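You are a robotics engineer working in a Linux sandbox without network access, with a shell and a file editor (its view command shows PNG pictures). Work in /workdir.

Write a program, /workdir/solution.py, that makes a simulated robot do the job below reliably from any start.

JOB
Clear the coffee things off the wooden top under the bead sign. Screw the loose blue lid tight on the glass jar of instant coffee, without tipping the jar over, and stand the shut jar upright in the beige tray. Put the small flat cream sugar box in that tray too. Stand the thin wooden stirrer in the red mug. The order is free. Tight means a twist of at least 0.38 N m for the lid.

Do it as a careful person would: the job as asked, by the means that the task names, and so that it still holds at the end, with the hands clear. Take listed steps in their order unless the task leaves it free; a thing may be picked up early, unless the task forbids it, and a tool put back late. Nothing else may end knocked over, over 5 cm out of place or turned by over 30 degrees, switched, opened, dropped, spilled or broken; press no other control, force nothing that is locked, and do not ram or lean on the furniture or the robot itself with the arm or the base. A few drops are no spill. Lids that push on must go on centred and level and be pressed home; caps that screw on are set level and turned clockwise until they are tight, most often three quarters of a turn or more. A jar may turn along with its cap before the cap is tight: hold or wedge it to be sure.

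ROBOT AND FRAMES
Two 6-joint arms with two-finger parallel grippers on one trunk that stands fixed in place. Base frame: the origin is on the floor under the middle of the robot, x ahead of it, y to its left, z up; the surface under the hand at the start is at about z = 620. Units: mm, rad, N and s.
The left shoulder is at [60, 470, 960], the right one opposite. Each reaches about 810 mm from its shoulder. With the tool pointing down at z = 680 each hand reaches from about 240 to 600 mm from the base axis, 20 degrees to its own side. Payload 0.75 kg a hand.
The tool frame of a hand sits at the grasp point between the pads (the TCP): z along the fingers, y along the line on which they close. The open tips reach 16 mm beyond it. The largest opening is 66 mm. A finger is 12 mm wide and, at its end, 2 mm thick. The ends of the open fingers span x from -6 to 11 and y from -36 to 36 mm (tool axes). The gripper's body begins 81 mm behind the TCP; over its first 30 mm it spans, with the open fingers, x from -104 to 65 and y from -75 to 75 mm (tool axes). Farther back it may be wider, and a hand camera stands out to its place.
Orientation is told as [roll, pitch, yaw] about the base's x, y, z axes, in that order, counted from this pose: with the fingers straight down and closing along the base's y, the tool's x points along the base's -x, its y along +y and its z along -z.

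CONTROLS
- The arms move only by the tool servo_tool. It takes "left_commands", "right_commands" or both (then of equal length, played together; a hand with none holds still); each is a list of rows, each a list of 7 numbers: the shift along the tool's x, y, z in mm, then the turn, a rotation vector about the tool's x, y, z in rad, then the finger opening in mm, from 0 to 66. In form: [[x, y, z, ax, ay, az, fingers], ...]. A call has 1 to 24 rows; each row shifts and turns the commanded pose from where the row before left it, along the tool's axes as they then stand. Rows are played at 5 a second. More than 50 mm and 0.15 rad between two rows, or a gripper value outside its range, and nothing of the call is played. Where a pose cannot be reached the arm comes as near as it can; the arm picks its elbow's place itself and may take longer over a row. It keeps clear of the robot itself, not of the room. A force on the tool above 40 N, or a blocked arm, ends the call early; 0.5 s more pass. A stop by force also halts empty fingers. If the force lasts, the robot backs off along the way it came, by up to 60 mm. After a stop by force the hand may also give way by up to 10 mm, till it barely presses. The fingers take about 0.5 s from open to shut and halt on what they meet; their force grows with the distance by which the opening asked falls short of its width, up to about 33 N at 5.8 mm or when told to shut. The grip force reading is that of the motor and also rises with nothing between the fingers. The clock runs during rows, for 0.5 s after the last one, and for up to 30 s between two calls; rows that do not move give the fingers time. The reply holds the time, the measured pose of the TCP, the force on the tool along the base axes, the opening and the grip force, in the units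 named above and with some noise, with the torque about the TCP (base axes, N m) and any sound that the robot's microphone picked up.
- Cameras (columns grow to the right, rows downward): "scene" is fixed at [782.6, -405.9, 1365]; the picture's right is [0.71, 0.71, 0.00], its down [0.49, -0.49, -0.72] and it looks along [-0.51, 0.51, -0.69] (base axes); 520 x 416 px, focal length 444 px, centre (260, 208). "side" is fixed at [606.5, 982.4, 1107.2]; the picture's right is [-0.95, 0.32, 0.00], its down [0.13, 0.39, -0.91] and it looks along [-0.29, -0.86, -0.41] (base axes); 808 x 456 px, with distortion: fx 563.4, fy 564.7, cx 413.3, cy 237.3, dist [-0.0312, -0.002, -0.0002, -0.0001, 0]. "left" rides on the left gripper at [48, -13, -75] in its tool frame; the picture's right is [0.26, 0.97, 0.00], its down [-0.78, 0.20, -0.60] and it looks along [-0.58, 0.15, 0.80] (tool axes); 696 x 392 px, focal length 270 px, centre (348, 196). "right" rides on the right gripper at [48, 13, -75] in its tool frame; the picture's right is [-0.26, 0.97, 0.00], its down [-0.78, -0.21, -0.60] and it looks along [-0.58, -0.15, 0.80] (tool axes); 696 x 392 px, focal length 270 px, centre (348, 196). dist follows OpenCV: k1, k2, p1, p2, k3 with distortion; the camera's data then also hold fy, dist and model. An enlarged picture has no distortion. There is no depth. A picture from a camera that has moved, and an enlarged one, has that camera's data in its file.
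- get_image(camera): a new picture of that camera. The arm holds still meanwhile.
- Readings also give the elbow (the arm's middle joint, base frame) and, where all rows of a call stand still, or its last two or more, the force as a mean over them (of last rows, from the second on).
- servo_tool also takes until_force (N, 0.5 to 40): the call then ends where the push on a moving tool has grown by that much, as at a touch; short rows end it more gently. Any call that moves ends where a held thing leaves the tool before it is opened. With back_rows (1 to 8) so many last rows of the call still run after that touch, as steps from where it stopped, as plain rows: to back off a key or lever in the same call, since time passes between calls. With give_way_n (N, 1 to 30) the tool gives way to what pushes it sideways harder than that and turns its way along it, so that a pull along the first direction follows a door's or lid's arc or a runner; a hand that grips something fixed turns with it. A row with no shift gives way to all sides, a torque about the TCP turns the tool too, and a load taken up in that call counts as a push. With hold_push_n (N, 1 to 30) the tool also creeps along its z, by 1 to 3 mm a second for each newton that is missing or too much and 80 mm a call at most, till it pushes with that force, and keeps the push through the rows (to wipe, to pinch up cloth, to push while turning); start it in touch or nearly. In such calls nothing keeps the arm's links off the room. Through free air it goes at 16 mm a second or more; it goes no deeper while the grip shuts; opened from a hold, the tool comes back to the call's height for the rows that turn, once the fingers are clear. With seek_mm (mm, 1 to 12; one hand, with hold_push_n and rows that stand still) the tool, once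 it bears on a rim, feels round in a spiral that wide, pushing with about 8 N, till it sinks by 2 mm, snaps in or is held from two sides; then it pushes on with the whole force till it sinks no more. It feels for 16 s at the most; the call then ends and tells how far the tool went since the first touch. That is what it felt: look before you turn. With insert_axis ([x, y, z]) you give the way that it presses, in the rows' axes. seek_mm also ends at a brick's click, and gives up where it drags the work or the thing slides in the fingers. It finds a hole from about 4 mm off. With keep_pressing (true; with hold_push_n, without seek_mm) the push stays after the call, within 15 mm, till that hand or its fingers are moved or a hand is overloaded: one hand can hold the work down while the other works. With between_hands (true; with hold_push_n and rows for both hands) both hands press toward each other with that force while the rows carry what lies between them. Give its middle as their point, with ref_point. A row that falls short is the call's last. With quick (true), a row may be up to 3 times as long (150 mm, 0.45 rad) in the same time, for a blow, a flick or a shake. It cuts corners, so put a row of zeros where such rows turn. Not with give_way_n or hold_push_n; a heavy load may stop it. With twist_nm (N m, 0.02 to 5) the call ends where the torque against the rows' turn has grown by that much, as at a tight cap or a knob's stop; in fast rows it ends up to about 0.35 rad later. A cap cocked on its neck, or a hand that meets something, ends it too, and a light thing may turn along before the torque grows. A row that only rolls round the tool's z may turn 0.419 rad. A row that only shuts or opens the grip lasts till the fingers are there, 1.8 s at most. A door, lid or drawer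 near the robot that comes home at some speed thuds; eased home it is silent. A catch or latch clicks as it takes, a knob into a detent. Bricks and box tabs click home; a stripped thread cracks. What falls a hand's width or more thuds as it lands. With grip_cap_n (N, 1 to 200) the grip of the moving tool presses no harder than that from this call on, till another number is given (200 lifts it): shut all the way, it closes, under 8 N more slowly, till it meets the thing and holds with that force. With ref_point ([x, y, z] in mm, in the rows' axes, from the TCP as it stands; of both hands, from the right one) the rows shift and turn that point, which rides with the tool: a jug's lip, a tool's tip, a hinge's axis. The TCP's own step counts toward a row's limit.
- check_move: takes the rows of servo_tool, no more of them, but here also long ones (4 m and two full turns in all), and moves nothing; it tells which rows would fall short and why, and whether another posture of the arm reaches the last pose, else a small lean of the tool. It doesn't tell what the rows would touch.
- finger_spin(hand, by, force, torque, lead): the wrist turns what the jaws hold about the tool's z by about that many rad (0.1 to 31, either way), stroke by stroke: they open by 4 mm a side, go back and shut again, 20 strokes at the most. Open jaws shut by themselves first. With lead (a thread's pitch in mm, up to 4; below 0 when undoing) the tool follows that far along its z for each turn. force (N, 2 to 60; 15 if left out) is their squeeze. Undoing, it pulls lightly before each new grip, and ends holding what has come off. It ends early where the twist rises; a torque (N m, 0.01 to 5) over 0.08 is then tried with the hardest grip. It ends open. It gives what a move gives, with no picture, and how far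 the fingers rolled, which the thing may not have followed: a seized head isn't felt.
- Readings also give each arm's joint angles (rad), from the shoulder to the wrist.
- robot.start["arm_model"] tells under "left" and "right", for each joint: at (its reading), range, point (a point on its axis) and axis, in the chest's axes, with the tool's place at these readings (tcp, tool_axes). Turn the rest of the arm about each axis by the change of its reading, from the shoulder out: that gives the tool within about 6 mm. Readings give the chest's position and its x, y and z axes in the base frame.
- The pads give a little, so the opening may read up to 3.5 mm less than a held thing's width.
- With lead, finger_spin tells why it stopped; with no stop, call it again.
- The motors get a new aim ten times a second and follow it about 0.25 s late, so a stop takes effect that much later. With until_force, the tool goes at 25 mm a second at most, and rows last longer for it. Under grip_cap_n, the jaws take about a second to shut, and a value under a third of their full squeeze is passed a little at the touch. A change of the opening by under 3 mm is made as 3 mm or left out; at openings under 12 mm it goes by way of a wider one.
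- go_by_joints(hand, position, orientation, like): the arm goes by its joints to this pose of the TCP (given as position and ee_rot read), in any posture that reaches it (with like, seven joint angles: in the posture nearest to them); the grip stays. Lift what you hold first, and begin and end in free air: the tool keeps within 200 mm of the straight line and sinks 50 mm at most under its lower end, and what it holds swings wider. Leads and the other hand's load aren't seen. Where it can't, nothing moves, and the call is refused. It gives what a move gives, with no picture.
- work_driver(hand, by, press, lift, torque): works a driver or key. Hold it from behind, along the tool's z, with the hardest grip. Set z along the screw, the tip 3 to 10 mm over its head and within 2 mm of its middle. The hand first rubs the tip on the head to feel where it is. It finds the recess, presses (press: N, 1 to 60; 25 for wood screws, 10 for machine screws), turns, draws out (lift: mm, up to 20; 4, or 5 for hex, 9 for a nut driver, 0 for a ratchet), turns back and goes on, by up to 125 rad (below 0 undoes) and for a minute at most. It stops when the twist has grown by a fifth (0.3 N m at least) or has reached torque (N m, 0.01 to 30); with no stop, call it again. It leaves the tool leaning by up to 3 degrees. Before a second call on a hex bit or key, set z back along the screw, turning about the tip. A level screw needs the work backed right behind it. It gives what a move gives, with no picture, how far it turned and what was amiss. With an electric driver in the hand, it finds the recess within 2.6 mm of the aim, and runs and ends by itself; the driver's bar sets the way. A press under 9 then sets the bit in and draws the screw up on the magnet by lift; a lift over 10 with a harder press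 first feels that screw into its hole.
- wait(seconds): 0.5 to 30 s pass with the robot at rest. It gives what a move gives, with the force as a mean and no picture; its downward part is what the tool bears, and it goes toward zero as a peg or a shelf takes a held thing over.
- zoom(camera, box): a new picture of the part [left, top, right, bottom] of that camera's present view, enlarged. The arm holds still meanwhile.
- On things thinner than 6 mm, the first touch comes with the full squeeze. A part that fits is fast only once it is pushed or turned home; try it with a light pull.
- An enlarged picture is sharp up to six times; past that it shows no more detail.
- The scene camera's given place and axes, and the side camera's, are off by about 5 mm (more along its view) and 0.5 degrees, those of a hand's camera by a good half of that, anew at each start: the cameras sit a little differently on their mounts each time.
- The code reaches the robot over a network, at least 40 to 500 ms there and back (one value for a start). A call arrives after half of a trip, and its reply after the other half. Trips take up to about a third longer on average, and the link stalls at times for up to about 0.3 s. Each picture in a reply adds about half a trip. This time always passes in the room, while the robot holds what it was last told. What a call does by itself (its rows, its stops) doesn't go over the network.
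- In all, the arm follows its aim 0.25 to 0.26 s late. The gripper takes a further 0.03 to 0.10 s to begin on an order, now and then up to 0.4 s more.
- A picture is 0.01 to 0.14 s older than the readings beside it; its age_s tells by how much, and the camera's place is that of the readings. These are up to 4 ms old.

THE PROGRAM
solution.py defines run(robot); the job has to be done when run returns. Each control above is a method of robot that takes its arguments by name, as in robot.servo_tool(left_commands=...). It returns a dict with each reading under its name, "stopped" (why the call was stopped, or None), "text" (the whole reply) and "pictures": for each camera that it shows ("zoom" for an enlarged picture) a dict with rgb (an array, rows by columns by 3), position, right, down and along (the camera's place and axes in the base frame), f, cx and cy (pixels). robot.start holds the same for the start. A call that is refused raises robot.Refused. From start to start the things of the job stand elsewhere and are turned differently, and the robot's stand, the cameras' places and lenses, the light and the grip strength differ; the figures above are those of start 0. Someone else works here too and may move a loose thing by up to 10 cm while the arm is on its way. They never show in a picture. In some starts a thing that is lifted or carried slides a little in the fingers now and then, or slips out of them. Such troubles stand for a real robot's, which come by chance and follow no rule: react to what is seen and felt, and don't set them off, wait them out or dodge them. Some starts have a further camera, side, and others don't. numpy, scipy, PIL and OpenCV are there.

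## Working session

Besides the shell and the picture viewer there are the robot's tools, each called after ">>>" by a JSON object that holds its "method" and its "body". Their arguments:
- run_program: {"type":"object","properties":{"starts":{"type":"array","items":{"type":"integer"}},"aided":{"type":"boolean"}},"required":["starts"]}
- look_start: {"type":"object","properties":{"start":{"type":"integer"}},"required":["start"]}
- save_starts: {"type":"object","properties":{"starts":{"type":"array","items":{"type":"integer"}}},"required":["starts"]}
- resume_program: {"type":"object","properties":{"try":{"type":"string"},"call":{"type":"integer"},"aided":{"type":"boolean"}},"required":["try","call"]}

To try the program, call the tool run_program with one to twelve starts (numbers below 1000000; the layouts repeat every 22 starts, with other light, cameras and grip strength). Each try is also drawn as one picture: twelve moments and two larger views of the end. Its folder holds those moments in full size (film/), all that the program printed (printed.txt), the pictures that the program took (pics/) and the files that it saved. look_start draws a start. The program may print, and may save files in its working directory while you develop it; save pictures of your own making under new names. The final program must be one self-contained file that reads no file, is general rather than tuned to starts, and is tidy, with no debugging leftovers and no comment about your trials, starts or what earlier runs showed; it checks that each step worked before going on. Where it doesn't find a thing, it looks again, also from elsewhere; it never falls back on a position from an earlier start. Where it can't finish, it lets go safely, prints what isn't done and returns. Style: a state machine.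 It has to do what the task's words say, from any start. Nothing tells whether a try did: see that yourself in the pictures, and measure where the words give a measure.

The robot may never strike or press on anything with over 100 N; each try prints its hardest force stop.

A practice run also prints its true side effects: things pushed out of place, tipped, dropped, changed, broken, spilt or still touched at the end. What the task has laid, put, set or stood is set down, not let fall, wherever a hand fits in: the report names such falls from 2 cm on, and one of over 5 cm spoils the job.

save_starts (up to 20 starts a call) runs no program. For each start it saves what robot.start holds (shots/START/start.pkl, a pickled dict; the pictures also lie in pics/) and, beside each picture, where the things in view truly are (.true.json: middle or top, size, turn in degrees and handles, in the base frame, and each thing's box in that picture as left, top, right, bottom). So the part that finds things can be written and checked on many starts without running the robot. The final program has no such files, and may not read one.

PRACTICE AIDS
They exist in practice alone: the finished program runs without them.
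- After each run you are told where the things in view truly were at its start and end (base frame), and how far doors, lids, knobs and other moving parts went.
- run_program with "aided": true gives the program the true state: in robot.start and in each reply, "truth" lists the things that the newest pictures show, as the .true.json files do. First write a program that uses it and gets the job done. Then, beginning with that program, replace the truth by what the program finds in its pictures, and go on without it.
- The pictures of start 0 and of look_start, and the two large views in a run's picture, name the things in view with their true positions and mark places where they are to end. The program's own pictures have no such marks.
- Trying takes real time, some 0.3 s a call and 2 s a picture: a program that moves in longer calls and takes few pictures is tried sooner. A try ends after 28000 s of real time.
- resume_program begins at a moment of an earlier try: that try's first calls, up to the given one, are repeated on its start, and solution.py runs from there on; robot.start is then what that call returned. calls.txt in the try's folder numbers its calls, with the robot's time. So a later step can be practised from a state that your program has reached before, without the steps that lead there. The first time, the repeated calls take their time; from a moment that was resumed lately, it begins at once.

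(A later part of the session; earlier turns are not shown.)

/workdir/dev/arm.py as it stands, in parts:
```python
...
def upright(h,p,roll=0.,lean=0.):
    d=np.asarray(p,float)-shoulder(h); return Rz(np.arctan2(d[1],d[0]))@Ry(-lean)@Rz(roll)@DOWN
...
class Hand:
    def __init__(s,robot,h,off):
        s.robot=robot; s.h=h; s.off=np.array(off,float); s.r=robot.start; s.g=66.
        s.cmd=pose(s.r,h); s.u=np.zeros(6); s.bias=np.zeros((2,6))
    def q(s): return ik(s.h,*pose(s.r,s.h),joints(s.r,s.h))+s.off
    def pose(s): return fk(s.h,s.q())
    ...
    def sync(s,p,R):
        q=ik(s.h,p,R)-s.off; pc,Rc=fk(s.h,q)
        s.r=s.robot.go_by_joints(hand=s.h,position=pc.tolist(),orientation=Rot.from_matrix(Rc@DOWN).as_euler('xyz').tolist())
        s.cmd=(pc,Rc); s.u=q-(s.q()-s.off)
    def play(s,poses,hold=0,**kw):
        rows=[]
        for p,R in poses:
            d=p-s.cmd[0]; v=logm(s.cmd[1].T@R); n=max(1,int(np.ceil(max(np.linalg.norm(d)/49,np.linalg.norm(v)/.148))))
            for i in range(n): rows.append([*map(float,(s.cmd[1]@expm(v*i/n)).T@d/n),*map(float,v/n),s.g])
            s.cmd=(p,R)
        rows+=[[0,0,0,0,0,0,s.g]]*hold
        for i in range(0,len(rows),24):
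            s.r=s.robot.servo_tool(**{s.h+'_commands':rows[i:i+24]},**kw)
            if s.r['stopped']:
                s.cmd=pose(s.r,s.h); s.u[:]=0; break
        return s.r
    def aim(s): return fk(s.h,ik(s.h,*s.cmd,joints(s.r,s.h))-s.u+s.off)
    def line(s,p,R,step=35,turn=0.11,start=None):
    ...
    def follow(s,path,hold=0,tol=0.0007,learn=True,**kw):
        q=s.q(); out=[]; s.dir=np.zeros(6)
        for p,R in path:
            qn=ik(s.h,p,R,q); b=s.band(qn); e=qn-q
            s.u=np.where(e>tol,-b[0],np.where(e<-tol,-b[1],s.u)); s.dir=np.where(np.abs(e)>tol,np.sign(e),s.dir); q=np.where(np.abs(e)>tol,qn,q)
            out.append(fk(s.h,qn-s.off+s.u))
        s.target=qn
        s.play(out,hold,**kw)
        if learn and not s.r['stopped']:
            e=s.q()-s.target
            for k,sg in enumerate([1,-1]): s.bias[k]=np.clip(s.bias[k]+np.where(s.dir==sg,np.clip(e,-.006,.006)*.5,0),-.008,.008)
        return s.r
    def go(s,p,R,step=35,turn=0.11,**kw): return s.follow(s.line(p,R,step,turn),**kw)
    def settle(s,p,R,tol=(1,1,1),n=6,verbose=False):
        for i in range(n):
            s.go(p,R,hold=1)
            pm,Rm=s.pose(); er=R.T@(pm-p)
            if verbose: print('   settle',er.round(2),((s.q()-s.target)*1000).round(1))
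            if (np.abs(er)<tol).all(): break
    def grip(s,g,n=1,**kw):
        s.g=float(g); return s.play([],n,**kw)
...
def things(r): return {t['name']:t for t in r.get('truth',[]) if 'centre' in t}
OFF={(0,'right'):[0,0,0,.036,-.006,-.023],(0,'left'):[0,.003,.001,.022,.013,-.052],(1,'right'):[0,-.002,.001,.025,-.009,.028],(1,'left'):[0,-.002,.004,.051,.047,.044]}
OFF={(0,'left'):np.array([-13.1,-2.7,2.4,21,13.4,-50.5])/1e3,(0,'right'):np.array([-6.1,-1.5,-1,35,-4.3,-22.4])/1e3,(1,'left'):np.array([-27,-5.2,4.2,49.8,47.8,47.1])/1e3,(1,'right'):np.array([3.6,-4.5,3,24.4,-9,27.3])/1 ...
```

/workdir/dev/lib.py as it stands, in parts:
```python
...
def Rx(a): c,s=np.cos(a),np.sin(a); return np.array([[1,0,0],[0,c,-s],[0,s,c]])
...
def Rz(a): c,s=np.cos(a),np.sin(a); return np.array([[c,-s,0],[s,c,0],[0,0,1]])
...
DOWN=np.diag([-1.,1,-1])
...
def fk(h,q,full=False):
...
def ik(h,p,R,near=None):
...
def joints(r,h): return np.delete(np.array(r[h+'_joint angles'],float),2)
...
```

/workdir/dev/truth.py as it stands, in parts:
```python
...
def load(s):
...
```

View /workdir/dev/t.png

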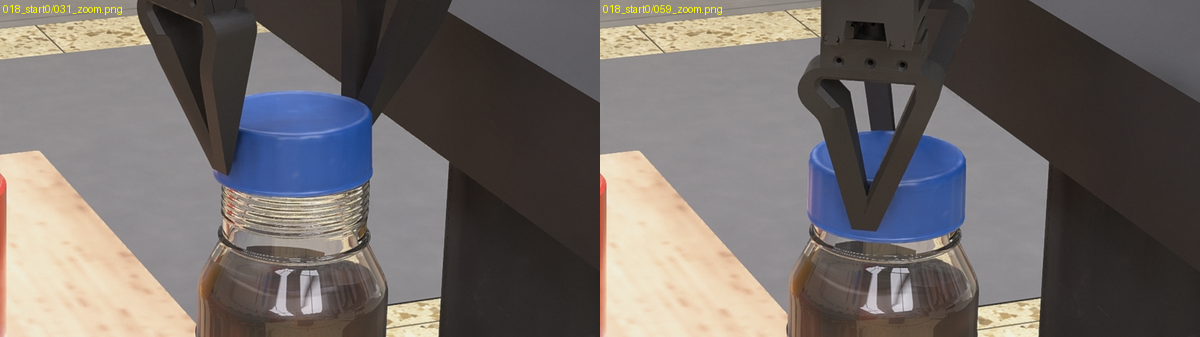

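```bash
cd /workdir
python3 - <<'EOF'
s=open('/workdir/dev/arm.py').read()
s=s.replace("s.cmd=pose(s.r,h); s.u=np.zeros(6); s.bias=np.zeros((2,6))","""s.cmd=pose(s.r,h); s.u=np.zeros(6); s.bias=np.zeros((2,6)); s.log=[]
        import os
        src=os.environ.get('X') or getattr(Hand,'src',None)
        if src and s.r['time_s']>0 and os.path.exists(f'/workdir/runs/{src}/{h}.pkl'):
            s.log=[l for l in pickle.load(open(f'/workdir/runs/{src}/{h}.pkl','rb')) if l[0]<=s.r['time_s']+.01]
            _,s.cmd,s.u,s.bias,s.g,_=s.log[-1]
    def save(s):
        s.log.append((s.r['time_s'],s.cmd,s.u.copy(),s.bias.copy(),s.g,{k:v for k,v in s.r.items() if k not in('pictures','truth')})); pickle.dump(s.log,open(s.h+'.pkl','wb'))""")
s=s.replace("s.u=q-(s.q()-s.off)","s.u=q-(s.q()-s.off); s.save()")
s=s.replace("s.cmd=pose(s.r,s.h); s.u[:]=0; break\n        return s.r","s.cmd=pose(s.r,s.h); s.u[:]=0; break\n        s.save(); return s.r")
s+='''
def lidtruth(robot,h):
    r=robot.get_image(camera=h.h); t=things(r)
    print('     ',*[(n[-3:],t[n]['centre'],t[n]['yaw'],t[n]['tilt']) for n in ('lid','coffee jar') if n in t])
    return t
def brief(h,tag=''):
    p,R=h.pose(); r=h.r; n=h.h
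    print(tag,p.round(1),R[:2,2].round(3),'q6 %.2f'%h.q()[5],'F',r[n+'_force'],'T',r[n+'_ft_torque'],r[n+'_grip_width'],r['stopped'] or '',*[l for l in r['text'].split('\\n') if not l.startswith(('time','left','right','chest'))])
'''
open('/workdir/dev/arm.py','w').write(s)
EOF
cat > solution.py <<'EOF'
import sys; sys.path.insert(0,'/workdir/dev')
from arm import *
def run(robot):
    h=Hand(robot,'left',OFF[0,'left']); h.g=0.
    jar=np.array([256,176,783.]); R=upright(h.h,jar,roll=2.8)
    h.sync(h.pose()[0]+[0,0,30],h.pose()[1])
    mouth=np.array([0.1,-.9,22.5])
    def at(c,tilt,e,dz):
        Rt=R@Rx(tilt); return c+R@[0,e,0]+[0,0,dz]-Rt@mouth,Rt
    h.go(*at(jar,0,0,40))
    for err in ([0,0],[2,0],[-2,0],[0,2],[0,-2],[2,2],[-2,-2]):
        c=jar+R@[*err,0]; print('err',err)
        h.settle(*at(c,.15,4,8),tol=(.7,.7,1.5),n=4)
        h.follow([at(c,.15,4,z) for z in (5,2,0,-2)],learn=False); brief(h,' touch')
        h.follow([at(c,.15*(1-max(0,t-.3)/.7),4-6*min(1,t*1.6),-2-4*t) for t in np.linspace(0,1,12)],learn=False); brief(h,' level')
        h.follow([at(c,0,0,z) for z in (-7,-8,-10,-12)],learn=False); brief(h,' down'); lidtruth(robot,h)
        h.go(*at(jar,0,0,12),step=8)
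EOF
```

```text
(no output)
```

>>> {"method": "resume_program", "body": {"try": "014_start0", "call": 12, "aided": true}}

```text
start 0: the program ran to its end; ended at 105 s after 63 calls; force stops 0; side effects: coffee jar/cap is still touched; picture: runs/019_start0/film.png
truly, at the start (base frame, mm): coffee jar middle [256.0, 176.0, 701.0], turned 21.0 degrees; wooden stirrer middle [470.0, -134.0, 622.0], turned -174.0 degrees; staff mug0 top [362.0, -33.0, 626.0], turned -2.0 degrees; finished work tray top [361.0, 405.0, 622.0], turned -40.0 degrees; sugar box middle [619.0, 189.0, 626.0], turned -34.0 degrees; mug middle [381.0, -34.0, 668.0], turned -2.0 degrees; lid middle [310.0, 60.0, 633.0], turned -90.0 degrees; finished work tray middle [361.0, 405.0, 640.0], turned -40.0 degrees
truly, at the end (base frame, mm): coffee jar middle [257.0, 176.0, 702.0], turned 23.0 degrees; wooden stirrer middle [470.0, -134.0, 622.0], turned -174.0 degrees; staff mug0 top [362.0, -33.0, 626.0], turned -2.0 degrees; finished work tray top [361.0, 405.0, 622.0], turned -40.0 degrees; sugar box middle [619.0, 189.0, 626.0], turned -34.0 degrees; lid middle [254.0, 179.0, 811.0], turned 75.0 degrees; mug middle [381.0, -34.0, 668.0], turned -2.0 degrees; finished work tray middle [361.0, 405.0, 640.0], turned -40.0 degrees; capsule machine crank middle [580.0, -530.0, 901.0], turned to 0.0 degrees (shut 0.0, open 1110.0); hopper capsule middle [649.0, -470.0, 1065.0], turned -91.0 degrees; top plan chest drawer middle [509.0, 180.0, 532.0], slid to 0.0 (shut 0.0, open 613.0); hopper capsule middle [700.0, -470.0, 1065.0], turned -90.0 degrees
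truly, parts that move: capsule machine crank turns from 0 (shut) to 1110 (open) degrees: 0 at the start, 0 to 0 on the way, 0 at the end; top plan chest drawer slides from 0 (shut) to 613 (open) mm: 0 at the start, 0 to 0 on the way, 0 at the end
.9 794.6] [-0.02   0.001] q6 2.76 F [2.2, -1.3, 5.7] T [0.23, 0.23, 0.03] 63.8 
      ('lid', [256.0, 176.0, 784.0], 72.0, 1) ('jar', [256.0, 176.0, 701.0], 21.0, 0)
err [2, 0]
 touch [247.  173.5 804.4] [0.116 0.033] q6 3.01 F [0.7, -1.3, 5.0] T [0.37, 0.14, 0.11] 63.8 
 level [256.6 175.9 799. ] [-0.029  0.003] q6 2.75 F [-8.4, 8.7, 3.1] T [-0.2, -0.19, 0.01] 63.8 
 down [253.3 174.5 793. ] [-0.02   0.001] q6 2.77 F [1.8, -1.1, 7.0] T [0.29, 0.22, 0.0] 63.8 
      ('lid', [254.0, 175.0, 783.0], 72.0, 1) ('jar', [256.0, 176.0, 702.0], 21.0, 0)
err [-2, 0]
 touch [245.4 175.7 805.6] [0.12  0.028] q6 3.02 F [1.1, -3.7, 6.8] T [0.22, 0.07, 0.11] 63.8 
 level [256.8 177.2 806.5] [-0.017 -0.012] q6 2.75 F [-7.7, 8.3, 13.6] T [-0.01, -0.35, -0.04] 63.8 
 down [256.2 172.8 805.7] [-0.003 -0.027] q6 2.76 F [1.5, -0.4, 27.8] T [0.56, 0.07, 0.09] 63.8 
      ('lid', [257.0, 173.0, 797.0], 73.0, 1) ('jar', [259.0, 175.0, 702.0], 22.0, 2)
err [0, 2]
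 touch [244.3 174.9 804.7] [0.116 0.031] q6 3.02 F [-0.3, 0.0, 6.1] T [0.29, 0.17, 0.15] 63.5 
 level [254.6 174.5 805.3] [-0.019 -0.008] q6 2.77 F [-8.6, 9.2, 12.7] T [-0.01, -0.33, 0.0] 63.5 
 down [255.8 171.6 804.9] [-0.003 -0.019] q6 2.78 F [3.1, -1.3, 24.9] T [0.57, -0.09, 0.07] 63.5 
      ('lid', [257.0, 172.0, 796.0], 73.0, 1) ('jar', [258.0, 175.0, 702.0], 22.0, 2)
err [0, -2]
 touch [246.9 174.9 804.9] [0.119 0.033] q6 3.02 F [2.2, -2.7, 7.3] T [0.3, 0.14, 0.1] 63.5 
 level [259.3 175.9 804.5] [-0.019 -0.01 ] q6 2.75 F [-7.4, 8.7, 10.7] T [-0.07, -0.53, -0.02] 63.5 
 down [260.2 173.5 803.9] [-0.001 -0.017] q6 2.77 F [4.0, -3.7, 23.9] T [0.64, -0.39, 0.14] 63.5 
      ('lid', [261.0, 174.0, 795.0], 74.0, 2) ('jar', [260.0, 175.0, 703.0], 22.0, 3)
err [2, 2]
 touch [244.6 172.6 804.1] [0.115 0.032] q6 3.02 F [1.2, -2.4, 5.5] T [0.28, 0.21, 0.05] 63.5 
 level [252.9 173.7 804.7] [-0.021 -0.007] q6 2.77 F [-7.2, 7.8, 11.0] T [0.2, -0.13, 0.01] 63.5 
 down [253.9 171.5 804.6] [-0.007 -0.013] q6 2.78 F [0.6, 0.9, 27.9] T [0.63, -0.12, 0.13] 63.5 
      ('lid', [255.0, 172.0, 796.0], 74.0, 1) ('jar', [257.0, 174.0, 702.0], 22.0, 1)
err [-2, -2]
 touch [246.4 177.4 807.6] [0.12  0.034] q6 3.02 F [-0.3, 1.3, 10.7] T [0.2, 0.24, 0.09] 63.5 
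 level [255.3 176.8 803.5] [-0.022 -0.007] q6 2.75 F [-7.6, 9.0, 6.0] T [-0.35, -0.36, -0.05] 63.5 
 down [255.4 176.  800.1] [-0.012 -0.015] q6 2.76 F [0.9, -2.5, 14.2] T [0.1, -0.1, -0.03] 63.8 
      ('lid', [256.0, 178.0, 791.0], 75.0, 11) ('jar', [257.0, 175.0, 702.0], 22.0, 0)
```

```bash
cd /workdir; head -12 $(ls -dt runs/* | head -1)/printed.txt
```

```text
err [0, 0]
 touch [247.6 174.5 804.8] [0.119 0.025] q6 3.01 F [-0.2, -2.6, 7.8] T [0.35, 0.08, 0.0] 63.8 
 level [257.2 177.8 801.3] [-0.028 -0.   ] q6 2.75 F [-7.7, 8.5, 2.7] T [-0.29, -0.22, 0.0] 63.8 
 down [254.3 175.9 794.6] [-0.02   0.001] q6 2.76 F [2.2, -1.3, 5.7] T [0.23, 0.23, 0.03] 63.8 
      ('lid', [256.0, 176.0, 784.0], 72.0, 1) ('jar', [256.0, 176.0, 701.0], 21.0, 0)
err [2, 0]
 touch [247.  173.5 804.4] [0.116 0.033] q6 3.01 F [0.7, -1.3, 5.0] T [0.37, 0.14, 0.11] 63.8 
 level [256.6 175.9 799. ] [-0.029  0.003] q6 2.75 F [-8.4, 8.7, 3.1] T [-0.2, -0.19, 0.01] 63.8 
 down [253.3 174.5 793. ] [-0.02   0.001] q6 2.77 F [1.8, -1.1, 7.0] T [0.29, 0.22, 0.0] 63.8 
      ('lid', [254.0, 175.0, 783.0], 72.0, 1) ('jar', [256.0, 176.0, 702.0], 21.0, 0)
err [-2, 0]
 touch [245.4 175.7 805.6] [0.12  0.028] q6 3.02 F [1.1, -3.7, 6.8] T [0.22, 0.07, 0.11] 63.8 
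```

```bash
cd /workdir; sed -i 's/roll=2.8/roll=2.4/; s/\[0,0\],\[2,0\],\[-2,0\],\[0,2\],\[0,-2\],\[2,2\],\[-2,-2\]/[0,0],[2,0],[-2,0],[0,2],[0,-2],[2,2],[-2,-2],[3,-2]/' solution.py
```

```text
(no output)
```

>>> {"method": "resume_program", "body": {"try": "014_start0", "call": 12, "aided": true}}

```text
start 0: the program ran to its end; ended at 108 s after 63 calls; force stops 0; side effects: coffee jar/cap is still touched; picture: runs/020_start0/film.png
truly, at the start (base frame, mm): coffee jar middle [256.0, 176.0, 701.0], turned 21.0 degrees; wooden stirrer middle [470.0, -134.0, 622.0], turned -174.0 degrees; staff mug0 top [362.0, -33.0, 626.0], turned -2.0 degrees; finished work tray top [361.0, 405.0, 622.0], turned -40.0 degrees; sugar box middle [619.0, 189.0, 626.0], turned -34.0 degrees; mug middle [381.0, -34.0, 668.0], turned -2.0 degrees; lid middle [310.0, 60.0, 633.0], turned -90.0 degrees; finished work tray middle [361.0, 405.0, 640.0], turned -40.0 degrees
truly, at the end (base frame, mm): coffee jar middle [256.0, 176.0, 702.0], turned 22.0 degrees; wooden stirrer middle [470.0, -134.0, 622.0], turned -174.0 degrees; staff mug0 top [362.0, -33.0, 626.0], turned -2.0 degrees; finished work tray top [361.0, 405.0, 622.0], turned -40.0 degrees; sugar box middle [619.0, 189.0, 626.0], turned -34.0 degrees; lid middle [256.0, 179.0, 809.0], turned 53.0 degrees; mug middle [381.0, -34.0, 668.0], turned -2.0 degrees; finished work tray middle [361.0, 405.0, 640.0], turned -40.0 degrees; capsule machine crank middle [580.0, -530.0, 901.0], turned to 0.0 degrees (shut 0.0, open 1110.0); hopper capsule middle [649.0, -470.0, 1065.0], turned -91.0 degrees; top plan chest drawer middle [509.0, 180.0, 532.0], slid to 0.0 (shut 0.0, open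 613.0); hopper capsule middle [700.0, -470.0, 1065.0], turned -90.0 degrees
truly, parts that move: capsule machine crank turns from 0 (shut) to 1110 (open) degrees: 0 at the start, 0 to 0 on the way, 0 at the end; top plan chest drawer slides from 0 (shut) to 613 (open) mm: 0 at the start, 0 to 0 on the way, 0 at the end; second plan chest drawer slides from 0 (shut) to 613 (open) mm: -0 at the start, -0 to -0 on the way, -0 at the end
] q6 2.41 F [1.3, -0.2, 23.0] T [0.48, -0.14, 0.12] 63.8 
      ('lid', [261.0, 169.0, 795.0], 51.0, 6) ('jar', [259.0, 174.0, 703.0], 21.0, 3)
err [-2, 0]
 touch [248.6 178.  806.1] [ 0.149 -0.031] q6 2.65 F [-1.1, -2.2, 12.4] T [0.19, 0.33, 0.07] 63.5 
 level [257.4 175.1 802.9] [ 0.003 -0.008] q6 2.39 F [-8.2, 8.1, 6.9] T [-0.38, -0.19, -0.04] 63.5 
 down [255.1 177.2 795. ] [ 0.009 -0.005] q6 2.41 F [0.7, -2.8, 12.1] T [0.43, 0.26, -0.08] 63.5 
      ('lid', [256.0, 178.0, 786.0], 53.0, 12) ('jar', [256.0, 176.0, 702.0], 22.0, 0)
err [0, 2]
 touch [246.9 178.  804.3] [ 0.149 -0.023] q6 2.66 F [0.4, -2.8, 8.8] T [0.43, 0.1, 0.14] 63.5 
 level [254.8 175.5 798.7] [-0.002  0.005] q6 2.40 F [-4.9, 5.7, 2.0] T [0.04, -0.03, -0.04] 63.2 
 down [252.7 177.  793.3] [-0.003  0.002] q6 2.41 F [2.3, -1.6, 6.6] T [0.29, 0.12, -0.03] 63.2 
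      ('lid', [254.0, 178.0, 784.0], 53.0, 3) ('jar', [255.0, 176.0, 702.0], 22.0, 1)
err [0, -2]
 touch [249.4 176.8 802.3] [ 0.144 -0.025] q6 2.64 F [0.0, -1.5, 8.7] T [0.29, 0.19, 0.08] 63.2 
 level [255.9 175.4 797.7] [-0.006  0.007] q6 2.39 F [-8.7, 9.5, 2.6] T [-0.26, -0.18, -0.04] 63.2 
 down [255.4 175.8 793.4] [-0.004  0.004] q6 2.40 F [1.6, -3.9, 5.8] T [0.34, 0.23, 0.03] 63.2 
      ('lid', [257.0, 177.0, 784.0], 53.0, 3) ('jar', [256.0, 176.0, 702.0], 22.0, 0)
err [2, 2]
 touch [245.2 176.1 804.3] [ 0.155 -0.023] q6 2.68 F [1.7, -0.6, 11.7] T [0.58, 0.1, 0.13] 63.5 
 level [256.1 170.6 805.2] [ 0.003 -0.012] q6 2.39 F [-7.7, 8.9, 12.8] T [-0.11, -0.36, 0.03] 63.2 
 down [257.  168.6 804.8] [ 0.021 -0.022] q6 2.41 F [4.0, -5.5, 25.3] T [0.46, -0.01, 0.07] 63.2 
      ('lid', [258.0, 169.0, 796.0], 53.0, 3) ('jar', [259.0, 173.0, 703.0], 22.0, 3)
err [-2, -2]
 touch [250.6 177.3 808.7] [ 0.155 -0.033] q6 2.65 F [-4.0, 5.4, 17.2] T [-0.26, 0.51, -0.08] 63.2 
 level [257.6 177.5 798.4] [-0.004  0.005] q6 2.39 F [-7.6, 8.9, 2.3] T [-0.31, -0.23, -0.03] 63.2 
 down [257.4 179.2 792.1] [-0.004  0.007] q6 2.39 F [-0.2, -2.1, 7.0] T [0.32, 0.19, -0.02] 63.2 
      ('lid', [259.0, 180.0, 784.0], 53.0, 3) ('jar', [257.0, 178.0, 702.0], 22.0, 2)
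err [3, -2]
 touch [248.6 174.8 802.5] [ 0.146 -0.021] q6 2.65 F [1.7, -3.1, 6.3] T [0.31, 0.17, 0.11] 63.2 
 level [256.4 173.9 799.4] [-0.002  0.003] q6 2.40 F [-8.6, 8.2, 2.0] T [-0.28, -0.21, -0.01] 63.2 
 down [256.4 174.8 792.9] [-0.004  0.002] q6 2.41 F [0.4, -1.7, 6.3] T [0.27, 0.27, 0.01] 63.2 
      ('lid', [258.0, 176.0, 784.0], 54.0, 2) ('jar', [256.0, 176.0, 702.0], 22.0, 1)
```

```bash
cd /workdir; head -15 $(ls -dt runs/* | head -1)/printed.txt
```

```text
err [0, 0]
 touch [249.  176.6 805.1] [ 0.15  -0.027] q6 2.65 F [1.0, -1.3, 9.2] T [0.2, 0.18, 0.07] 63.8 
 level [256.3 175.3 798.7] [-0.    -0.003] q6 2.40 F [-7.5, 9.3, 2.6] T [-0.26, -0.17, -0.05] 63.8 
 down [255.1 175.  793.9] [-0.002  0.002] q6 2.40 F [1.9, -1.3, 6.4] T [0.31, 0.26, 0.03] 63.8 
      ('lid', [257.0, 175.0, 784.0], 50.0, 0) ('jar', [256.0, 176.0, 702.0], 21.0, 0)
err [2, 0]
 touch [247.7 175.  803.6] [ 0.148 -0.024] q6 2.65 F [-0.9, 0.4, 11.4] T [0.51, 0.11, 0.15] 63.8 
 level [259.3 168.9 805.8] [ 0.009 -0.017] q6 2.40 F [-7.0, 7.7, 10.3] T [-0.46, -0.5, -0.03] 63.8 
 down [259.  169.3 804.1] [ 0.019 -0.02 ] q6 2.41 F [1.3, -0.2, 23.0] T [0.48, -0.14, 0.12] 63.8 
      ('lid', [261.0, 169.0, 795.0], 51.0, 6) ('jar', [259.0, 174.0, 703.0], 21.0, 3)
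err [-2, 0]
 touch [248.6 178.  806.1] [ 0.149 -0.031] q6 2.65 F [-1.1, -2.2, 12.4] T [0.19, 0.33, 0.07] 63.5 
 level [257.4 175.1 802.9] [ 0.003 -0.008] q6 2.39 F [-8.2, 8.1, 6.9] T [-0.38, -0.19, -0.04] 63.5 
 down [255.1 177.2 795. ] [ 0.009 -0.005] q6 2.41 F [0.7, -2.8, 12.1] T [0.43, 0.26, -0.08] 63.5 
      ('lid', [256.0, 178.0, 786.0], 53.0, 12) ('jar', [256.0, 176.0, 702.0], 22.0, 0)
```

```bash
cd /workdir; cat > solution.py <<'EOF'
import sys; sys.path.insert(0,'/workdir/dev')
from arm import *
def run(robot):
    h=Hand(robot,'left',OFF[0,'left']); h.g=0.
    jar=np.array([256,176,783.]); U=upright(h.h,jar); R=upright(h.h,jar,roll=2.3)
    h.sync(h.pose()[0]+[0,0,30],h.pose()[1])
    mouth=np.array([0.1,-.9,22.5])
    def at(c,tilt,e,low):
        Rt=U@Rx(tilt)@U.T@R; return c+U@[0,e,low-30*np.sin(tilt)]-Rt@mouth,Rt
    h.go(*at(jar,0,0,-40))
    for err in ([0,0],[2,0],[-2,0],[0,2],[0,-2],[3,2],[-3,-2],[3,-2],[-3,2]):
        c=jar+U@[*err,0]; print('err',err)
        h.settle(*at(c,.25,7,-3),tol=(1,1,1.5),n=4)
        h.follow([at(c,.25,7,z) for z in (0,3,5)],learn=False)
        h.follow([at(c,.25,7-11*t,5) for t in np.linspace(0,1,6)]+[at(c,.25*(1-t),-4,5+2*t) for t in np.linspace(0,1,8)],learn=False); brief(h,' lv')
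        h.follow([at(c,0,e,z) for e,z in ((-2,8),(0,10),(0,12))],learn=False); brief(h,' dn'); lidtruth(robot,h)
        h.go(*at(jar,0,0,-12),step=8)
EOF
```

```text
(no output)
```

>>> {"method": "resume_program", "body": {"try": "014_start0", "call": 12, "aided": true}}

```text
start 0: the program ran to its end; ended at 112 s after 63 calls; force stops 0; side effects: coffee jar/cap is still touched; picture: runs/021_start0/film.png
truly, at the start (base frame, mm): coffee jar middle [256.0, 176.0, 701.0], turned 21.0 degrees; wooden stirrer middle [470.0, -134.0, 622.0], turned -174.0 degrees; staff mug0 top [362.0, -33.0, 626.0], turned -2.0 degrees; finished work tray top [361.0, 405.0, 622.0], turned -40.0 degrees; sugar box middle [619.0, 189.0, 626.0], turned -34.0 degrees; mug middle [381.0, -34.0, 668.0], turned -2.0 degrees; lid middle [310.0, 60.0, 633.0], turned -90.0 degrees; finished work tray middle [361.0, 405.0, 640.0], turned -40.0 degrees
truly, at the end (base frame, mm): coffee jar middle [256.0, 176.0, 702.0], turned 21.0 degrees; wooden stirrer middle [470.0, -134.0, 622.0], turned -174.0 degrees; staff mug0 top [362.0, -33.0, 626.0], turned -2.0 degrees; finished work tray top [361.0, 405.0, 622.0], turned -40.0 degrees; sugar box middle [619.0, 189.0, 626.0], turned -34.0 degrees; lid middle [258.0, 177.0, 809.0], turned 45.0 degrees; mug middle [381.0, -34.0, 668.0], turned -2.0 degrees; finished work tray middle [361.0, 405.0, 640.0], turned -40.0 degrees; capsule machine crank middle [580.0, -530.0, 901.0], turned to 0.0 degrees (shut 0.0, open 1110.0); hopper capsule middle [649.0, -470.0, 1065.0], turned -91.0 degrees; top plan chest drawer middle [509.0, 180.0, 532.0], slid to 0.0 (shut 0.0, open 613.0); hopper capsule middle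 [700.0, -470.0, 1065.0], turned -90.0 degrees
truly, parts that move: capsule machine crank turns from 0 (shut) to 1110 (open) degrees: 0 at the start, 0 to 0 on the way, 0 at the end; top plan chest drawer slides from 0 (shut) to 613 (open) mm: 0 at the start, 0 to 0 on the way, 0 at the end; second plan chest drawer slides from 0 (shut) to 613 (open) mm: -0 at the start, -0 to -0 on the way, -0 at the end
0.0, 6.3] T [0.3, 0.2, 0.04] 63.8 
 dn [253.5 177.3 792.6] [-0.002  0.002] q6 2.30 F [-2.1, 1.0, 4.4] T [0.06, 0.1, 0.03] 63.8 
      ('lid', [255.0, 178.0, 783.0], 44.0, 0) ('jar', [256.0, 177.0, 702.0], 21.0, 0)
err [2, 0]
 lv [250.7 175.3 797.3] [ 0.002 -0.001] q6 2.32 F [3.4, -2.6, 7.0] T [0.25, 0.16, 0.05] 63.8 
 dn [252.3 177.2 792.5] [0.001 0.002] q6 2.31 F [1.7, -2.4, 6.8] T [0.27, 0.18, 0.08] 63.8 
      ('lid', [254.0, 178.0, 783.0], 44.0, 1) ('jar', [256.0, 177.0, 702.0], 21.0, 1)
err [-2, 0]
 lv [251.8 172.9 798.1] [-0.007  0.001] q6 2.31 F [0.3, 1.5, 5.7] T [0.3, 0.25, 0.07] 63.8 
 dn [256.6 175.3 794.5] [-0.005 -0.002] q6 2.29 F [0.4, -2.8, 6.7] T [0.39, 0.24, -0.04] 63.8 
      ('lid', [258.0, 176.0, 784.0], 44.0, 0) ('jar', [256.0, 176.0, 702.0], 21.0, 0)
err [0, 2]
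 lv [253.1 175.4 797.9] [-0.001 -0.004] q6 2.30 F [2.9, -1.5, 5.4] T [0.29, 0.21, 0.01] 63.8 
 dn [255.5 178.1 792.4] [-0.003 -0.   ] q6 2.29 F [-0.4, -0.6, 5.3] T [0.15, 0.16, -0.02] 63.8 
      ('lid', [257.0, 179.0, 783.0], 44.0, 0) ('jar', [256.0, 177.0, 702.0], 21.0, 1)
err [0, -2]
 lv [251.  173.9 797.9] [ 0.002 -0.001] q6 2.32 F [2.9, -1.7, 5.6] T [0.31, 0.23, 0.07] 63.8 
 dn [253.3 176.1 792.5] [ 0.002 -0.001] q6 2.31 F [1.4, -3.9, 5.0] T [0.32, 0.15, -0.03] 63.8 
      ('lid', [255.0, 177.0, 782.0], 44.0, 1) ('jar', [256.0, 176.0, 702.0], 21.0, 0)
err [3, 2]
 lv [254.3 174.4 802.5] [ 0.011 -0.015] q6 2.31 F [3.7, -2.0, 14.1] T [0.11, -0.01, 0.06] 63.8 
 dn [253.  179.2 792.9] [-0.003  0.   ] q6 2.30 F [2.4, -4.6, 8.1] T [0.5, 0.11, -0.02] 63.5 
      ('lid', [255.0, 180.0, 783.0], 45.0, 8) ('jar', [256.0, 177.0, 702.0], 21.0, 1)
err [-3, -2]
 lv [252.6 172.5 796.7] [-0.003  0.003] q6 2.31 F [0.8, 2.8, 8.0] T [0.37, 0.2, 0.04] 63.5 
 dn [255.4 174.2 794.1] [0.003 0.004] q6 2.31 F [2.1, -1.2, 10.5] T [0.44, 0.29, 0.05] 63.5 
      ('lid', [257.0, 175.0, 784.0], 45.0, 8) ('jar', [256.0, 175.0, 702.0], 20.0, 1)
err [3, -2]
 lv [248.1 177.6 798.4] [-0.003 -0.001] q6 2.31 F [1.0, 2.2, 5.4] T [0.17, 0.13, 0.06] 63.5 
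 dn [252.1 178.7 793.7] [ 0.002 -0.001] q6 2.31 F [-0.8, -0.5, 6.5] T [0.19, 0.14, -0.02] 63.5 
      ('lid', [254.0, 180.0, 784.0], 45.0, 8) ('jar', [255.0, 177.0, 702.0], 20.0, 1)
err [-3, 2]
 lv [255.  173.5 797.7] [-0.002  0.002] q6 2.30 F [2.6, -0.8, 6.9] T [0.32, 0.2, 0.06] 63.5 
 dn [257.5 175.4 795.3] [ 0.001 -0.001] q6 2.29 F [0.4, -3.2, 9.0] T [0.44, 0.21, -0.06] 63.5 
      ('lid', [259.0, 176.0, 785.0], 45.0, 7) ('jar', [257.0, 175.0, 702.0], 21.0, 1)
```

```bash
cd /workdir; head -12 $(ls -dt runs/* | head -1)/printed.txt
```

```text
err [0, 0]
 lv [251.9 174.7 797.5] [-0.002 -0.004] q6 2.31 F [2.1, 0.0, 6.3] T [0.3, 0.2, 0.04] 63.8 
 dn [253.5 177.3 792.6] [-0.002  0.002] q6 2.30 F [-2.1, 1.0, 4.4] T [0.06, 0.1, 0.03] 63.8 
      ('lid', [255.0, 178.0, 783.0], 44.0, 0) ('jar', [256.0, 177.0, 702.0], 21.0, 0)
err [2, 0]
 lv [250.7 175.3 797.3] [ 0.002 -0.001] q6 2.32 F [3.4, -2.6, 7.0] T [0.25, 0.16, 0.05] 63.8 
 dn [252.3 177.2 792.5] [0.001 0.002] q6 2.31 F [1.7, -2.4, 6.8] T [0.27, 0.18, 0.08] 63.8 
      ('lid', [254.0, 178.0, 783.0], 44.0, 1) ('jar', [256.0, 177.0, 702.0], 21.0, 1)
err [-2, 0]
 lv [251.8 172.9 798.1] [-0.007  0.001] q6 2.31 F [0.3, 1.5, 5.7] T [0.3, 0.25, 0.07] 63.8 
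 dn [256.6 175.3 794.5] [-0.005 -0.002] q6 2.29 F [0.4, -2.8, 6.7] T [0.39, 0.24, -0.04] 63.8 
      ('lid', [258.0, 176.0, 784.0], 44.0, 0) ('jar', [256.0, 176.0, 702.0], 21.0, 0)
```

```bash
cd /workdir
cat > /tmp/k.py <<'EOF'
import sys; sys.path.insert(0,'/workdir/dev')
from arm import *
A=[];B=[];Q=[]
for run in ['020_start0','021_start0']:
    for t,cmd,u,b,g,r in pickle.load(open(f'/workdir/runs/{run}/left.pkl','rb'))[1:]:
        q=ik('left',*pose(r,'left'),joints(r,'left')); qc=ik('left',*cmd,q); p,R,P,Ax=fk('left',q,True)
        J=np.c_[np.cross(Ax,p-P)/1e3,Ax]; tau=J@np.r_[r['left_force'],r['left_ft_torque']]
        A.append(q-qc); B.append(tau)
A=np.array(A);B=np.array(B)
for j in range(6):
    k,c=np.polyfit(A[:,j],B[:,j],1); print(j+1,'K %.1f c %.3f res %.3f'%(k,c,np.std(B[:,j]-k*A[:,j]-c)),'range',np.percentile(A[:,j],[5,95])*1e3,np.percentile(B[:,j],[5,95]), 'inv',1/np.polyfit(B[:,j],A[:,j],1)[0])
EOF
python3 /tmp/k.py; head -14 runs/021_start0/calls.txt | tail -3; sed -n 15,26p runs/021_start0/calls.txt
```

```text
1 K 71.2 c 0.069 res 0.408 range [-7.175  7.22 ] [-0.745  0.951] inv 202.6237190255979
2 K 109.5 c -1.793 res 1.552 range [-8.877 37.29 ] [-4.09   3.225] inv 177.60981362759844
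3 K 317.9 c -0.698 res 1.580 range [-8.977 15.514] [-4.189  4.211] inv 441.9612778732261
4 K -6.9 c 0.003 res 0.189 range [-3.71  12.185] [-0.295  0.286] inv -227.38696411806754
5 K -102.4 c 0.260 res 1.181 range [-7.617 10.679] [-2.208  2.058] inv -533.9248748076277
6 K -1.6 c -0.002 res 0.041 range [-14.425   5.252] [-0.064  0.067] inv -27.287167761054597
12 14.3 s servo_tool
13 15.3 s go_by_joints
14 20.4 s servo_tool
15 21.8 s servo_tool
16 23.1 s servo_tool
17 26.6 s servo_tool
18 27.9 s servo_tool
19 28.1 s get_image
20 29.5 s servo_tool
21 31.0 s servo_tool
22 32.1 s servo_tool
23 33.2 s servo_tool
24 34.4 s servo_tool
25 37.9 s servo_tool
26 39.1 s servo_tool
```

```bash
cd /workdir; cat > /tmp/k.py <<'EOF'
import sys; sys.path.insert(0,'/workdir/dev')
from arm import *
A=[];B=[];Q=[]
for run in ['020_start0','021_start0']:
    for t,cmd,u,b,g,r in pickle.load(open(f'/workdir/runs/{run}/left.pkl','rb'))[3:]:
        q=ik('left',*pose(r,'left'),joints(r,'left')); qc=ik('left',*cmd,q); p,R,P,Ax=fk('left',q,True)
        U=upright('left',p)@DOWN
        A.append(np.r_[(q-qc)*1e3,1]); B.append(np.r_[U.T@r['left_force'],U.T@r['left_ft_torque']]); Q.append(q)
A=np.array(A);B=np.array(B)
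X=np.linalg.lstsq(A,B,rcond=None)[0]; print(X.T); print((B-A@X).std(0),B.std(0))
q=np.median(Q,0); p,R,P,Ax=fk('left',q,True); U=upright('left',p)@DOWN; print(q); J=np.c_[np.cross(Ax,p-P)@U/1e3,Ax@U]; print(J)
print(J@X[:6].T*1e3)
EOF
python3 /tmp/k.py
```

```text
[[-0.335  0.212 -0.908  0.317 -0.307  0.322 -0.595]
 [-0.24   0.013 -0.051  0.017  0.027  0.102 -0.04 ]
 [-0.017 -0.403 -0.349 -0.052 -0.113 -0.028  6.98 ]
 [ 0.006 -0.001 -0.005 -0.014 -0.01  -0.012  0.062]
 [-0.025 -0.004 -0.029  0.03   0.005  0.028  0.129]
 [-0.001 -0.001 -0.001  0.004 -0.002 -0.001  0.004]]
[3.266 1.024 1.243 0.103 0.187 0.062] [7.534 1.435 7.806 0.112 0.34  0.068]
[ 0.999  0.319  2.08  -0.02   0.707  2.435]
[[ 0.    -0.361  0.     0.     0.    -1.   ]
 [-0.154  0.001 -0.361  0.007  1.     0.   ]
 [-0.42   0.003 -0.21   0.007  1.     0.   ]
 [-0.003 -0.13  -0.002 -0.676  0.005  0.736]
 [-0.2    0.005 -0.007  0.022  1.     0.014]
 [-0.     0.    -0.    -0.037 -0.013  0.999]]
[[  87.512   -4.101   19.927  -10.196   -7.725  -35.637]
 [  32.266  109.081  237.061   -0.19    93.363  -11.67 ]
 [ 118.516   -8.147  425.877  -92.43   158.059 -101.383]
 [  27.632   -1.319   12.328    9.514    2.778   -6.284]
 [  40.804  -43.239  154.17   -33.161   67.258  -35.91 ]
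 [  -0.582   -0.476   -0.883    4.142   -1.879   -1.008]]
```

```bash
cd /workdir; python3 - <<'EOF'
s=open('/workdir/dev/arm.py').read()
s=s.replace("            out.append(fk(s.h,qn-s.off+s.u))","            out.append(fk(s.h,qn-s.off+s.u+s.press(qn)))")
s=s.replace("    def go(s,p,R","""    load=0.
    K=np.array([43,265,227,10.4,37,10.4])
    def press(s,q):
        p,R,P,A=fk(s.h,q,True); return np.cross(A,p-P)@[0,0,-s.load/1e3]/s.K
    def go(s,p,R""")
s=s.replace("joints(s.r,s.h))-s.u+s.off)","joints(s.r,s.h))-s.u+s.off-s.press(s.q()))")
open('/workdir/dev/arm.py','w').write(s)
EOF
cat > solution.py <<'EOF'
import sys; sys.path.insert(0,'/workdir/dev')
from arm import *
Hand.src='021_start0'
def run(robot):
    h=Hand(robot,'left',OFF[0,'left'])
    c=np.array([254.5,175.3,0]); R=upright(h.h,c,roll=2.3)
    for z in (790,788,786,784):
        h.follow([(c+[0,0,z],R)],learn=False); brief(h,z)
    lidtruth(robot,h)
    h.grip(66,2); brief(h,'open'); lidtruth(robot,h)
    h.grip(0,2); brief(h,'shut'); lidtruth(robot,h)
    for k in range(1,11):
        z=h.pose()[0][2]; h.load=5
        h.follow([(c+[0,0,z-.2],R@Rz(.5*(k-1)+a)) for a in (.125,.25,.375,.5)],learn=False); brief(h,k); lidtruth(robot,h)
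EOF
```

```text
(no output)
```

>>> {"method": "resume_program", "body": {"try": "021_start0", "call": 18, "aided": true}}

```text
start 0: the program ran to its end; ended at 53 s after 29 calls; force stops 0; side effects: coffee jar/cap is still touched; picture: runs/022_start0/film.png
truly, at the start (base frame, mm): coffee jar middle [256.0, 176.0, 701.0], turned 21.0 degrees; wooden stirrer middle [470.0, -134.0, 622.0], turned -174.0 degrees; staff mug0 top [362.0, -33.0, 626.0], turned -2.0 degrees; finished work tray top [361.0, 405.0, 622.0], turned -40.0 degrees; sugar box middle [619.0, 189.0, 626.0], turned -34.0 degrees; mug middle [381.0, -34.0, 668.0], turned -2.0 degrees; lid middle [310.0, 60.0, 633.0], turned -90.0 degrees; finished work tray middle [361.0, 405.0, 640.0], turned -40.0 degrees
truly, at the end (base frame, mm): coffee jar middle [254.0, 176.0, 702.0], turned -115.0 degrees; wooden stirrer middle [470.0, -134.0, 622.0], turned -174.0 degrees; staff mug0 top [362.0, -33.0, 626.0], turned -2.0 degrees; finished work tray top [361.0, 405.0, 622.0], turned -40.0 degrees; sugar box middle [619.0, 189.0, 626.0], turned -34.0 degrees; lid middle [254.0, 175.0, 775.0], turned 119.0 degrees; mug middle [381.0, -34.0, 668.0], turned -2.0 degrees; finished work tray middle [361.0, 405.0, 640.0], turned -40.0 degrees; capsule machine crank middle [580.0, -530.0, 901.0], turned to 0.0 degrees (shut 0.0, open 1110.0); hopper capsule middle [649.0, -470.0, 1065.0], turned -91.0 degrees; hopper capsule middle [700.0, -470.0, 1065.0], turned -90.0 degrees
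truly, parts that move: capsule machine crank turns from 0 (shut) to 1110 (open) degrees: 0 at the start, 0 to 0 on the way, 0 at the end; top plan chest drawer slides from 0 (shut) to 613 (open) mm: 0 at the start, 0 to 0 on the way, 0 at the end; second plan chest drawer slides from 0 (shut) to 613 (open) mm: -0 at the start, -0 to -0 on the way, -0 at the end
5.4] T [0.21, 0.11, 0.02] 63.8 
786 [254.4 176.2 786.2] [-0.002 -0.002] q6 2.30 F [-8.5, 11.2, 6.8] T [0.06, 0.21, -0.11] 63.8 
784 [254.6 174.9 786.5] [-0.    -0.003] q6 2.30 F [-8.1, 14.2, 11.8] T [0.05, 0.53, -0.05] 63.8 
      ('lid', [256.0, 175.0, 777.0], 44.0, 1) ('jar', [256.0, 176.0, 702.0], 21.0, 1)
open [254.9 174.3 786.7] [ 0.002 -0.001] q6 2.31 F [0.9, 1.7, -0.8] T [-0.13, -0.04, 0.01] 66.1 
      ('lid', [257.0, 177.0, 777.0], 44.0, 0) ('jar', [257.0, 177.0, 701.0], 21.0, 0)
shut [254.7 174.3 786.7] [ 0.002 -0.001] q6 2.31 F [0.2, 2.0, 0.4] T [-0.11, 0.04, 0.03] 63.5 
      ('lid', [257.0, 177.0, 777.0], 44.0, 0) ('jar', [257.0, 177.0, 702.0], 21.0, 0)
1 [254.5 177.5 786.8] [ 0.001 -0.001] q6 1.81 F [2.4, -2.5, -4.3] T [-0.39, -0.36, 0.12] 63.5 
      ('lid', [258.0, 179.0, 777.0], 16.0, 0) ('jar', [258.0, 179.0, 702.0], -2.0, 0)
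2 [256.5 175.3 786.7] [-0.002  0.002] q6 1.31 F [-4.1, 10.0, 9.8] T [0.08, -0.01, 0.18] 63.5 
      ('lid', [260.0, 176.0, 777.0], -13.0, 1) ('jar', [261.0, 177.0, 702.0], -13.0, 1)
3 [254.8 174.5 786.7] [ 0.005 -0.003] q6 0.81 F [6.2, -7.9, -3.7] T [-0.16, -0.03, 0.08] 63.5 
      ('lid', [259.0, 174.0, 777.0], -41.0, 1) ('jar', [260.0, 174.0, 702.0], -30.0, 1)
4 [255.4 173.8 786.2] [-0.001 -0.   ] q6 0.32 F [-4.4, 8.3, 8.3] T [-0.34, 0.07, 0.15] 63.5 
      ('lid', [259.0, 172.0, 776.0], -70.0, 1) ('jar', [260.0, 172.0, 702.0], -39.0, 1)
5 [254.9 174.7 786.1] [ 0.003 -0.008] q6 -0.19 F [3.9, -6.5, -4.9] T [-0.33, 0.0, 0.02] 63.5 
      ('lid', [257.0, 172.0, 776.0], -98.0, 1) ('jar', [258.0, 172.0, 702.0], -55.0, 1)
6 [253.9 172.6 785.9] [ 0.    -0.002] q6 -0.69 F [-0.9, -0.9, 7.1] T [0.18, 0.21, 0.04] 63.5 
      ('lid', [255.0, 170.0, 776.0], -127.0, 1) ('jar', [255.0, 170.0, 702.0], -67.0, 1)
7 [254.2 175.6 785.9] [-0.    -0.002] q6 -1.19 F [6.0, -11.1, -2.0] T [0.5, 0.22, 0.03] 63.5 
      ('lid', [254.0, 174.0, 776.0], -155.0, 1) ('jar', [254.0, 173.0, 702.0], -86.0, 0)
8 [254.5 175.6 785.6] [-0.005  0.005] q6 -1.69 F [-7.4, 9.5, 6.0] T [-0.27, -0.32, 0.04] 63.5 
      ('lid', [253.0, 175.0, 775.0], 176.0, 0) ('jar', [253.0, 175.0, 702.0], -96.0, 0)
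9 [254.8 175.8 785.3] [ 0.003 -0.001] q6 -2.19 F [7.6, -10.9, -3.9] T [0.26, -0.04, 0.01] 63.5 
      ('lid', [254.0, 176.0, 775.0], 147.0, 0) ('jar', [254.0, 176.0, 702.0], -109.0, 0)
10 [254.5 173.7 785.2] [-0.     0.001] q6 -2.69 F [0.7, 0.9, 8.8] T [0.14, 0.07, 0.02] 63.5 
      ('lid', [254.0, 175.0, 775.0], 119.0, 1) ('jar', [254.0, 176.0, 702.0], -115.0, 0)
```

```bash
cd /workdir; head -14 $(ls -dt runs/* | head -1)/printed.txt
```

```text
790 [254.4 174.6 790.8] [-0.001  0.002] q6 2.30 F [-4.9, 9.6, 4.6] T [0.21, 0.19, 0.05] 63.8 
788 [254.1 176.4 788. ] [ 0.002 -0.001] q6 2.30 F [-0.3, -3.2, 5.4] T [0.21, 0.11, 0.02] 63.8 
786 [254.4 176.2 786.2] [-0.002 -0.002] q6 2.30 F [-8.5, 11.2, 6.8] T [0.06, 0.21, -0.11] 63.8 
784 [254.6 174.9 786.5] [-0.    -0.003] q6 2.30 F [-8.1, 14.2, 11.8] T [0.05, 0.53, -0.05] 63.8 
      ('lid', [256.0, 175.0, 777.0], 44.0, 1) ('jar', [256.0, 176.0, 702.0], 21.0, 1)
open [254.9 174.3 786.7] [ 0.002 -0.001] q6 2.31 F [0.9, 1.7, -0.8] T [-0.13, -0.04, 0.01] 66.1 
      ('lid', [257.0, 177.0, 777.0], 44.0, 0) ('jar', [257.0, 177.0, 701.0], 21.0, 0)
shut [254.7 174.3 786.7] [ 0.002 -0.001] q6 2.31 F [0.2, 2.0, 0.4] T [-0.11, 0.04, 0.03] 63.5 
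      ('lid', [257.0, 177.0, 777.0], 44.0, 0) ('jar', [257.0, 177.0, 702.0], 21.0, 0)
1 [254.5 177.5 786.8] [ 0.001 -0.001] q6 1.81 F [2.4, -2.5, -4.3] T [-0.39, -0.36, 0.12] 63.5 
      ('lid', [258.0, 179.0, 777.0], 16.0, 0) ('jar', [258.0, 179.0, 702.0], -2.0, 0)
2 [256.5 175.3 786.7] [-0.002  0.002] q6 1.31 F [-4.1, 10.0, 9.8] T [0.08, -0.01, 0.18] 63.5 
      ('lid', [260.0, 176.0, 777.0], -13.0, 1) ('jar', [261.0, 177.0, 702.0], -13.0, 1)
3 [254.8 174.5 786.7] [ 0.005 -0.003] q6 0.81 F [6.2, -7.9, -3.7] T [-0.16, -0.03, 0.08] 63.5 
```

```bash
cd /workdir
cat > solution.py <<'EOF'
import sys; sys.path.insert(0,'/workdir/dev')
from arm import *
Hand.src='021_start0'
def run(robot):
    h=Hand(robot,'left',OFF[0,'left'])
    c=np.array([254.5,175.3,0]); R=upright(h.h,c,roll=2.3)
    h.follow([(c+[0,0,z],R) for z in (790,788,786)],learn=False); brief(h); lidtruth(robot,h)
    def turn(a0,a1,load,z):
        out=[]
        for a in np.linspace(a0,a1,int(abs(a1-a0)/.12)+2)[1:]:
            q=ik(h.h,c+[0,0,z],R@Rz(a)); h.load=load; u=h.u.copy(); u[5]=0
            out.append(fk(h.h,q-h.off+u+h.press(q)))
        h.play(out,hold=2); brief(h,'%.1f %d'%(a1,load)); lidtruth(robot,h)
    turn(0,0,10,786); turn(0,0,20,786)
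    for k in range(5): turn(k,k+1,20,786-.6*k)
    turn(5,5,0,784); h.grip(66,2); turn(5,0,0,784); h.grip(0,2); turn(0,0,20,783)
    for k in range(4): turn(k,k+1,20,783)
EOF
```

```text
(no output)
```

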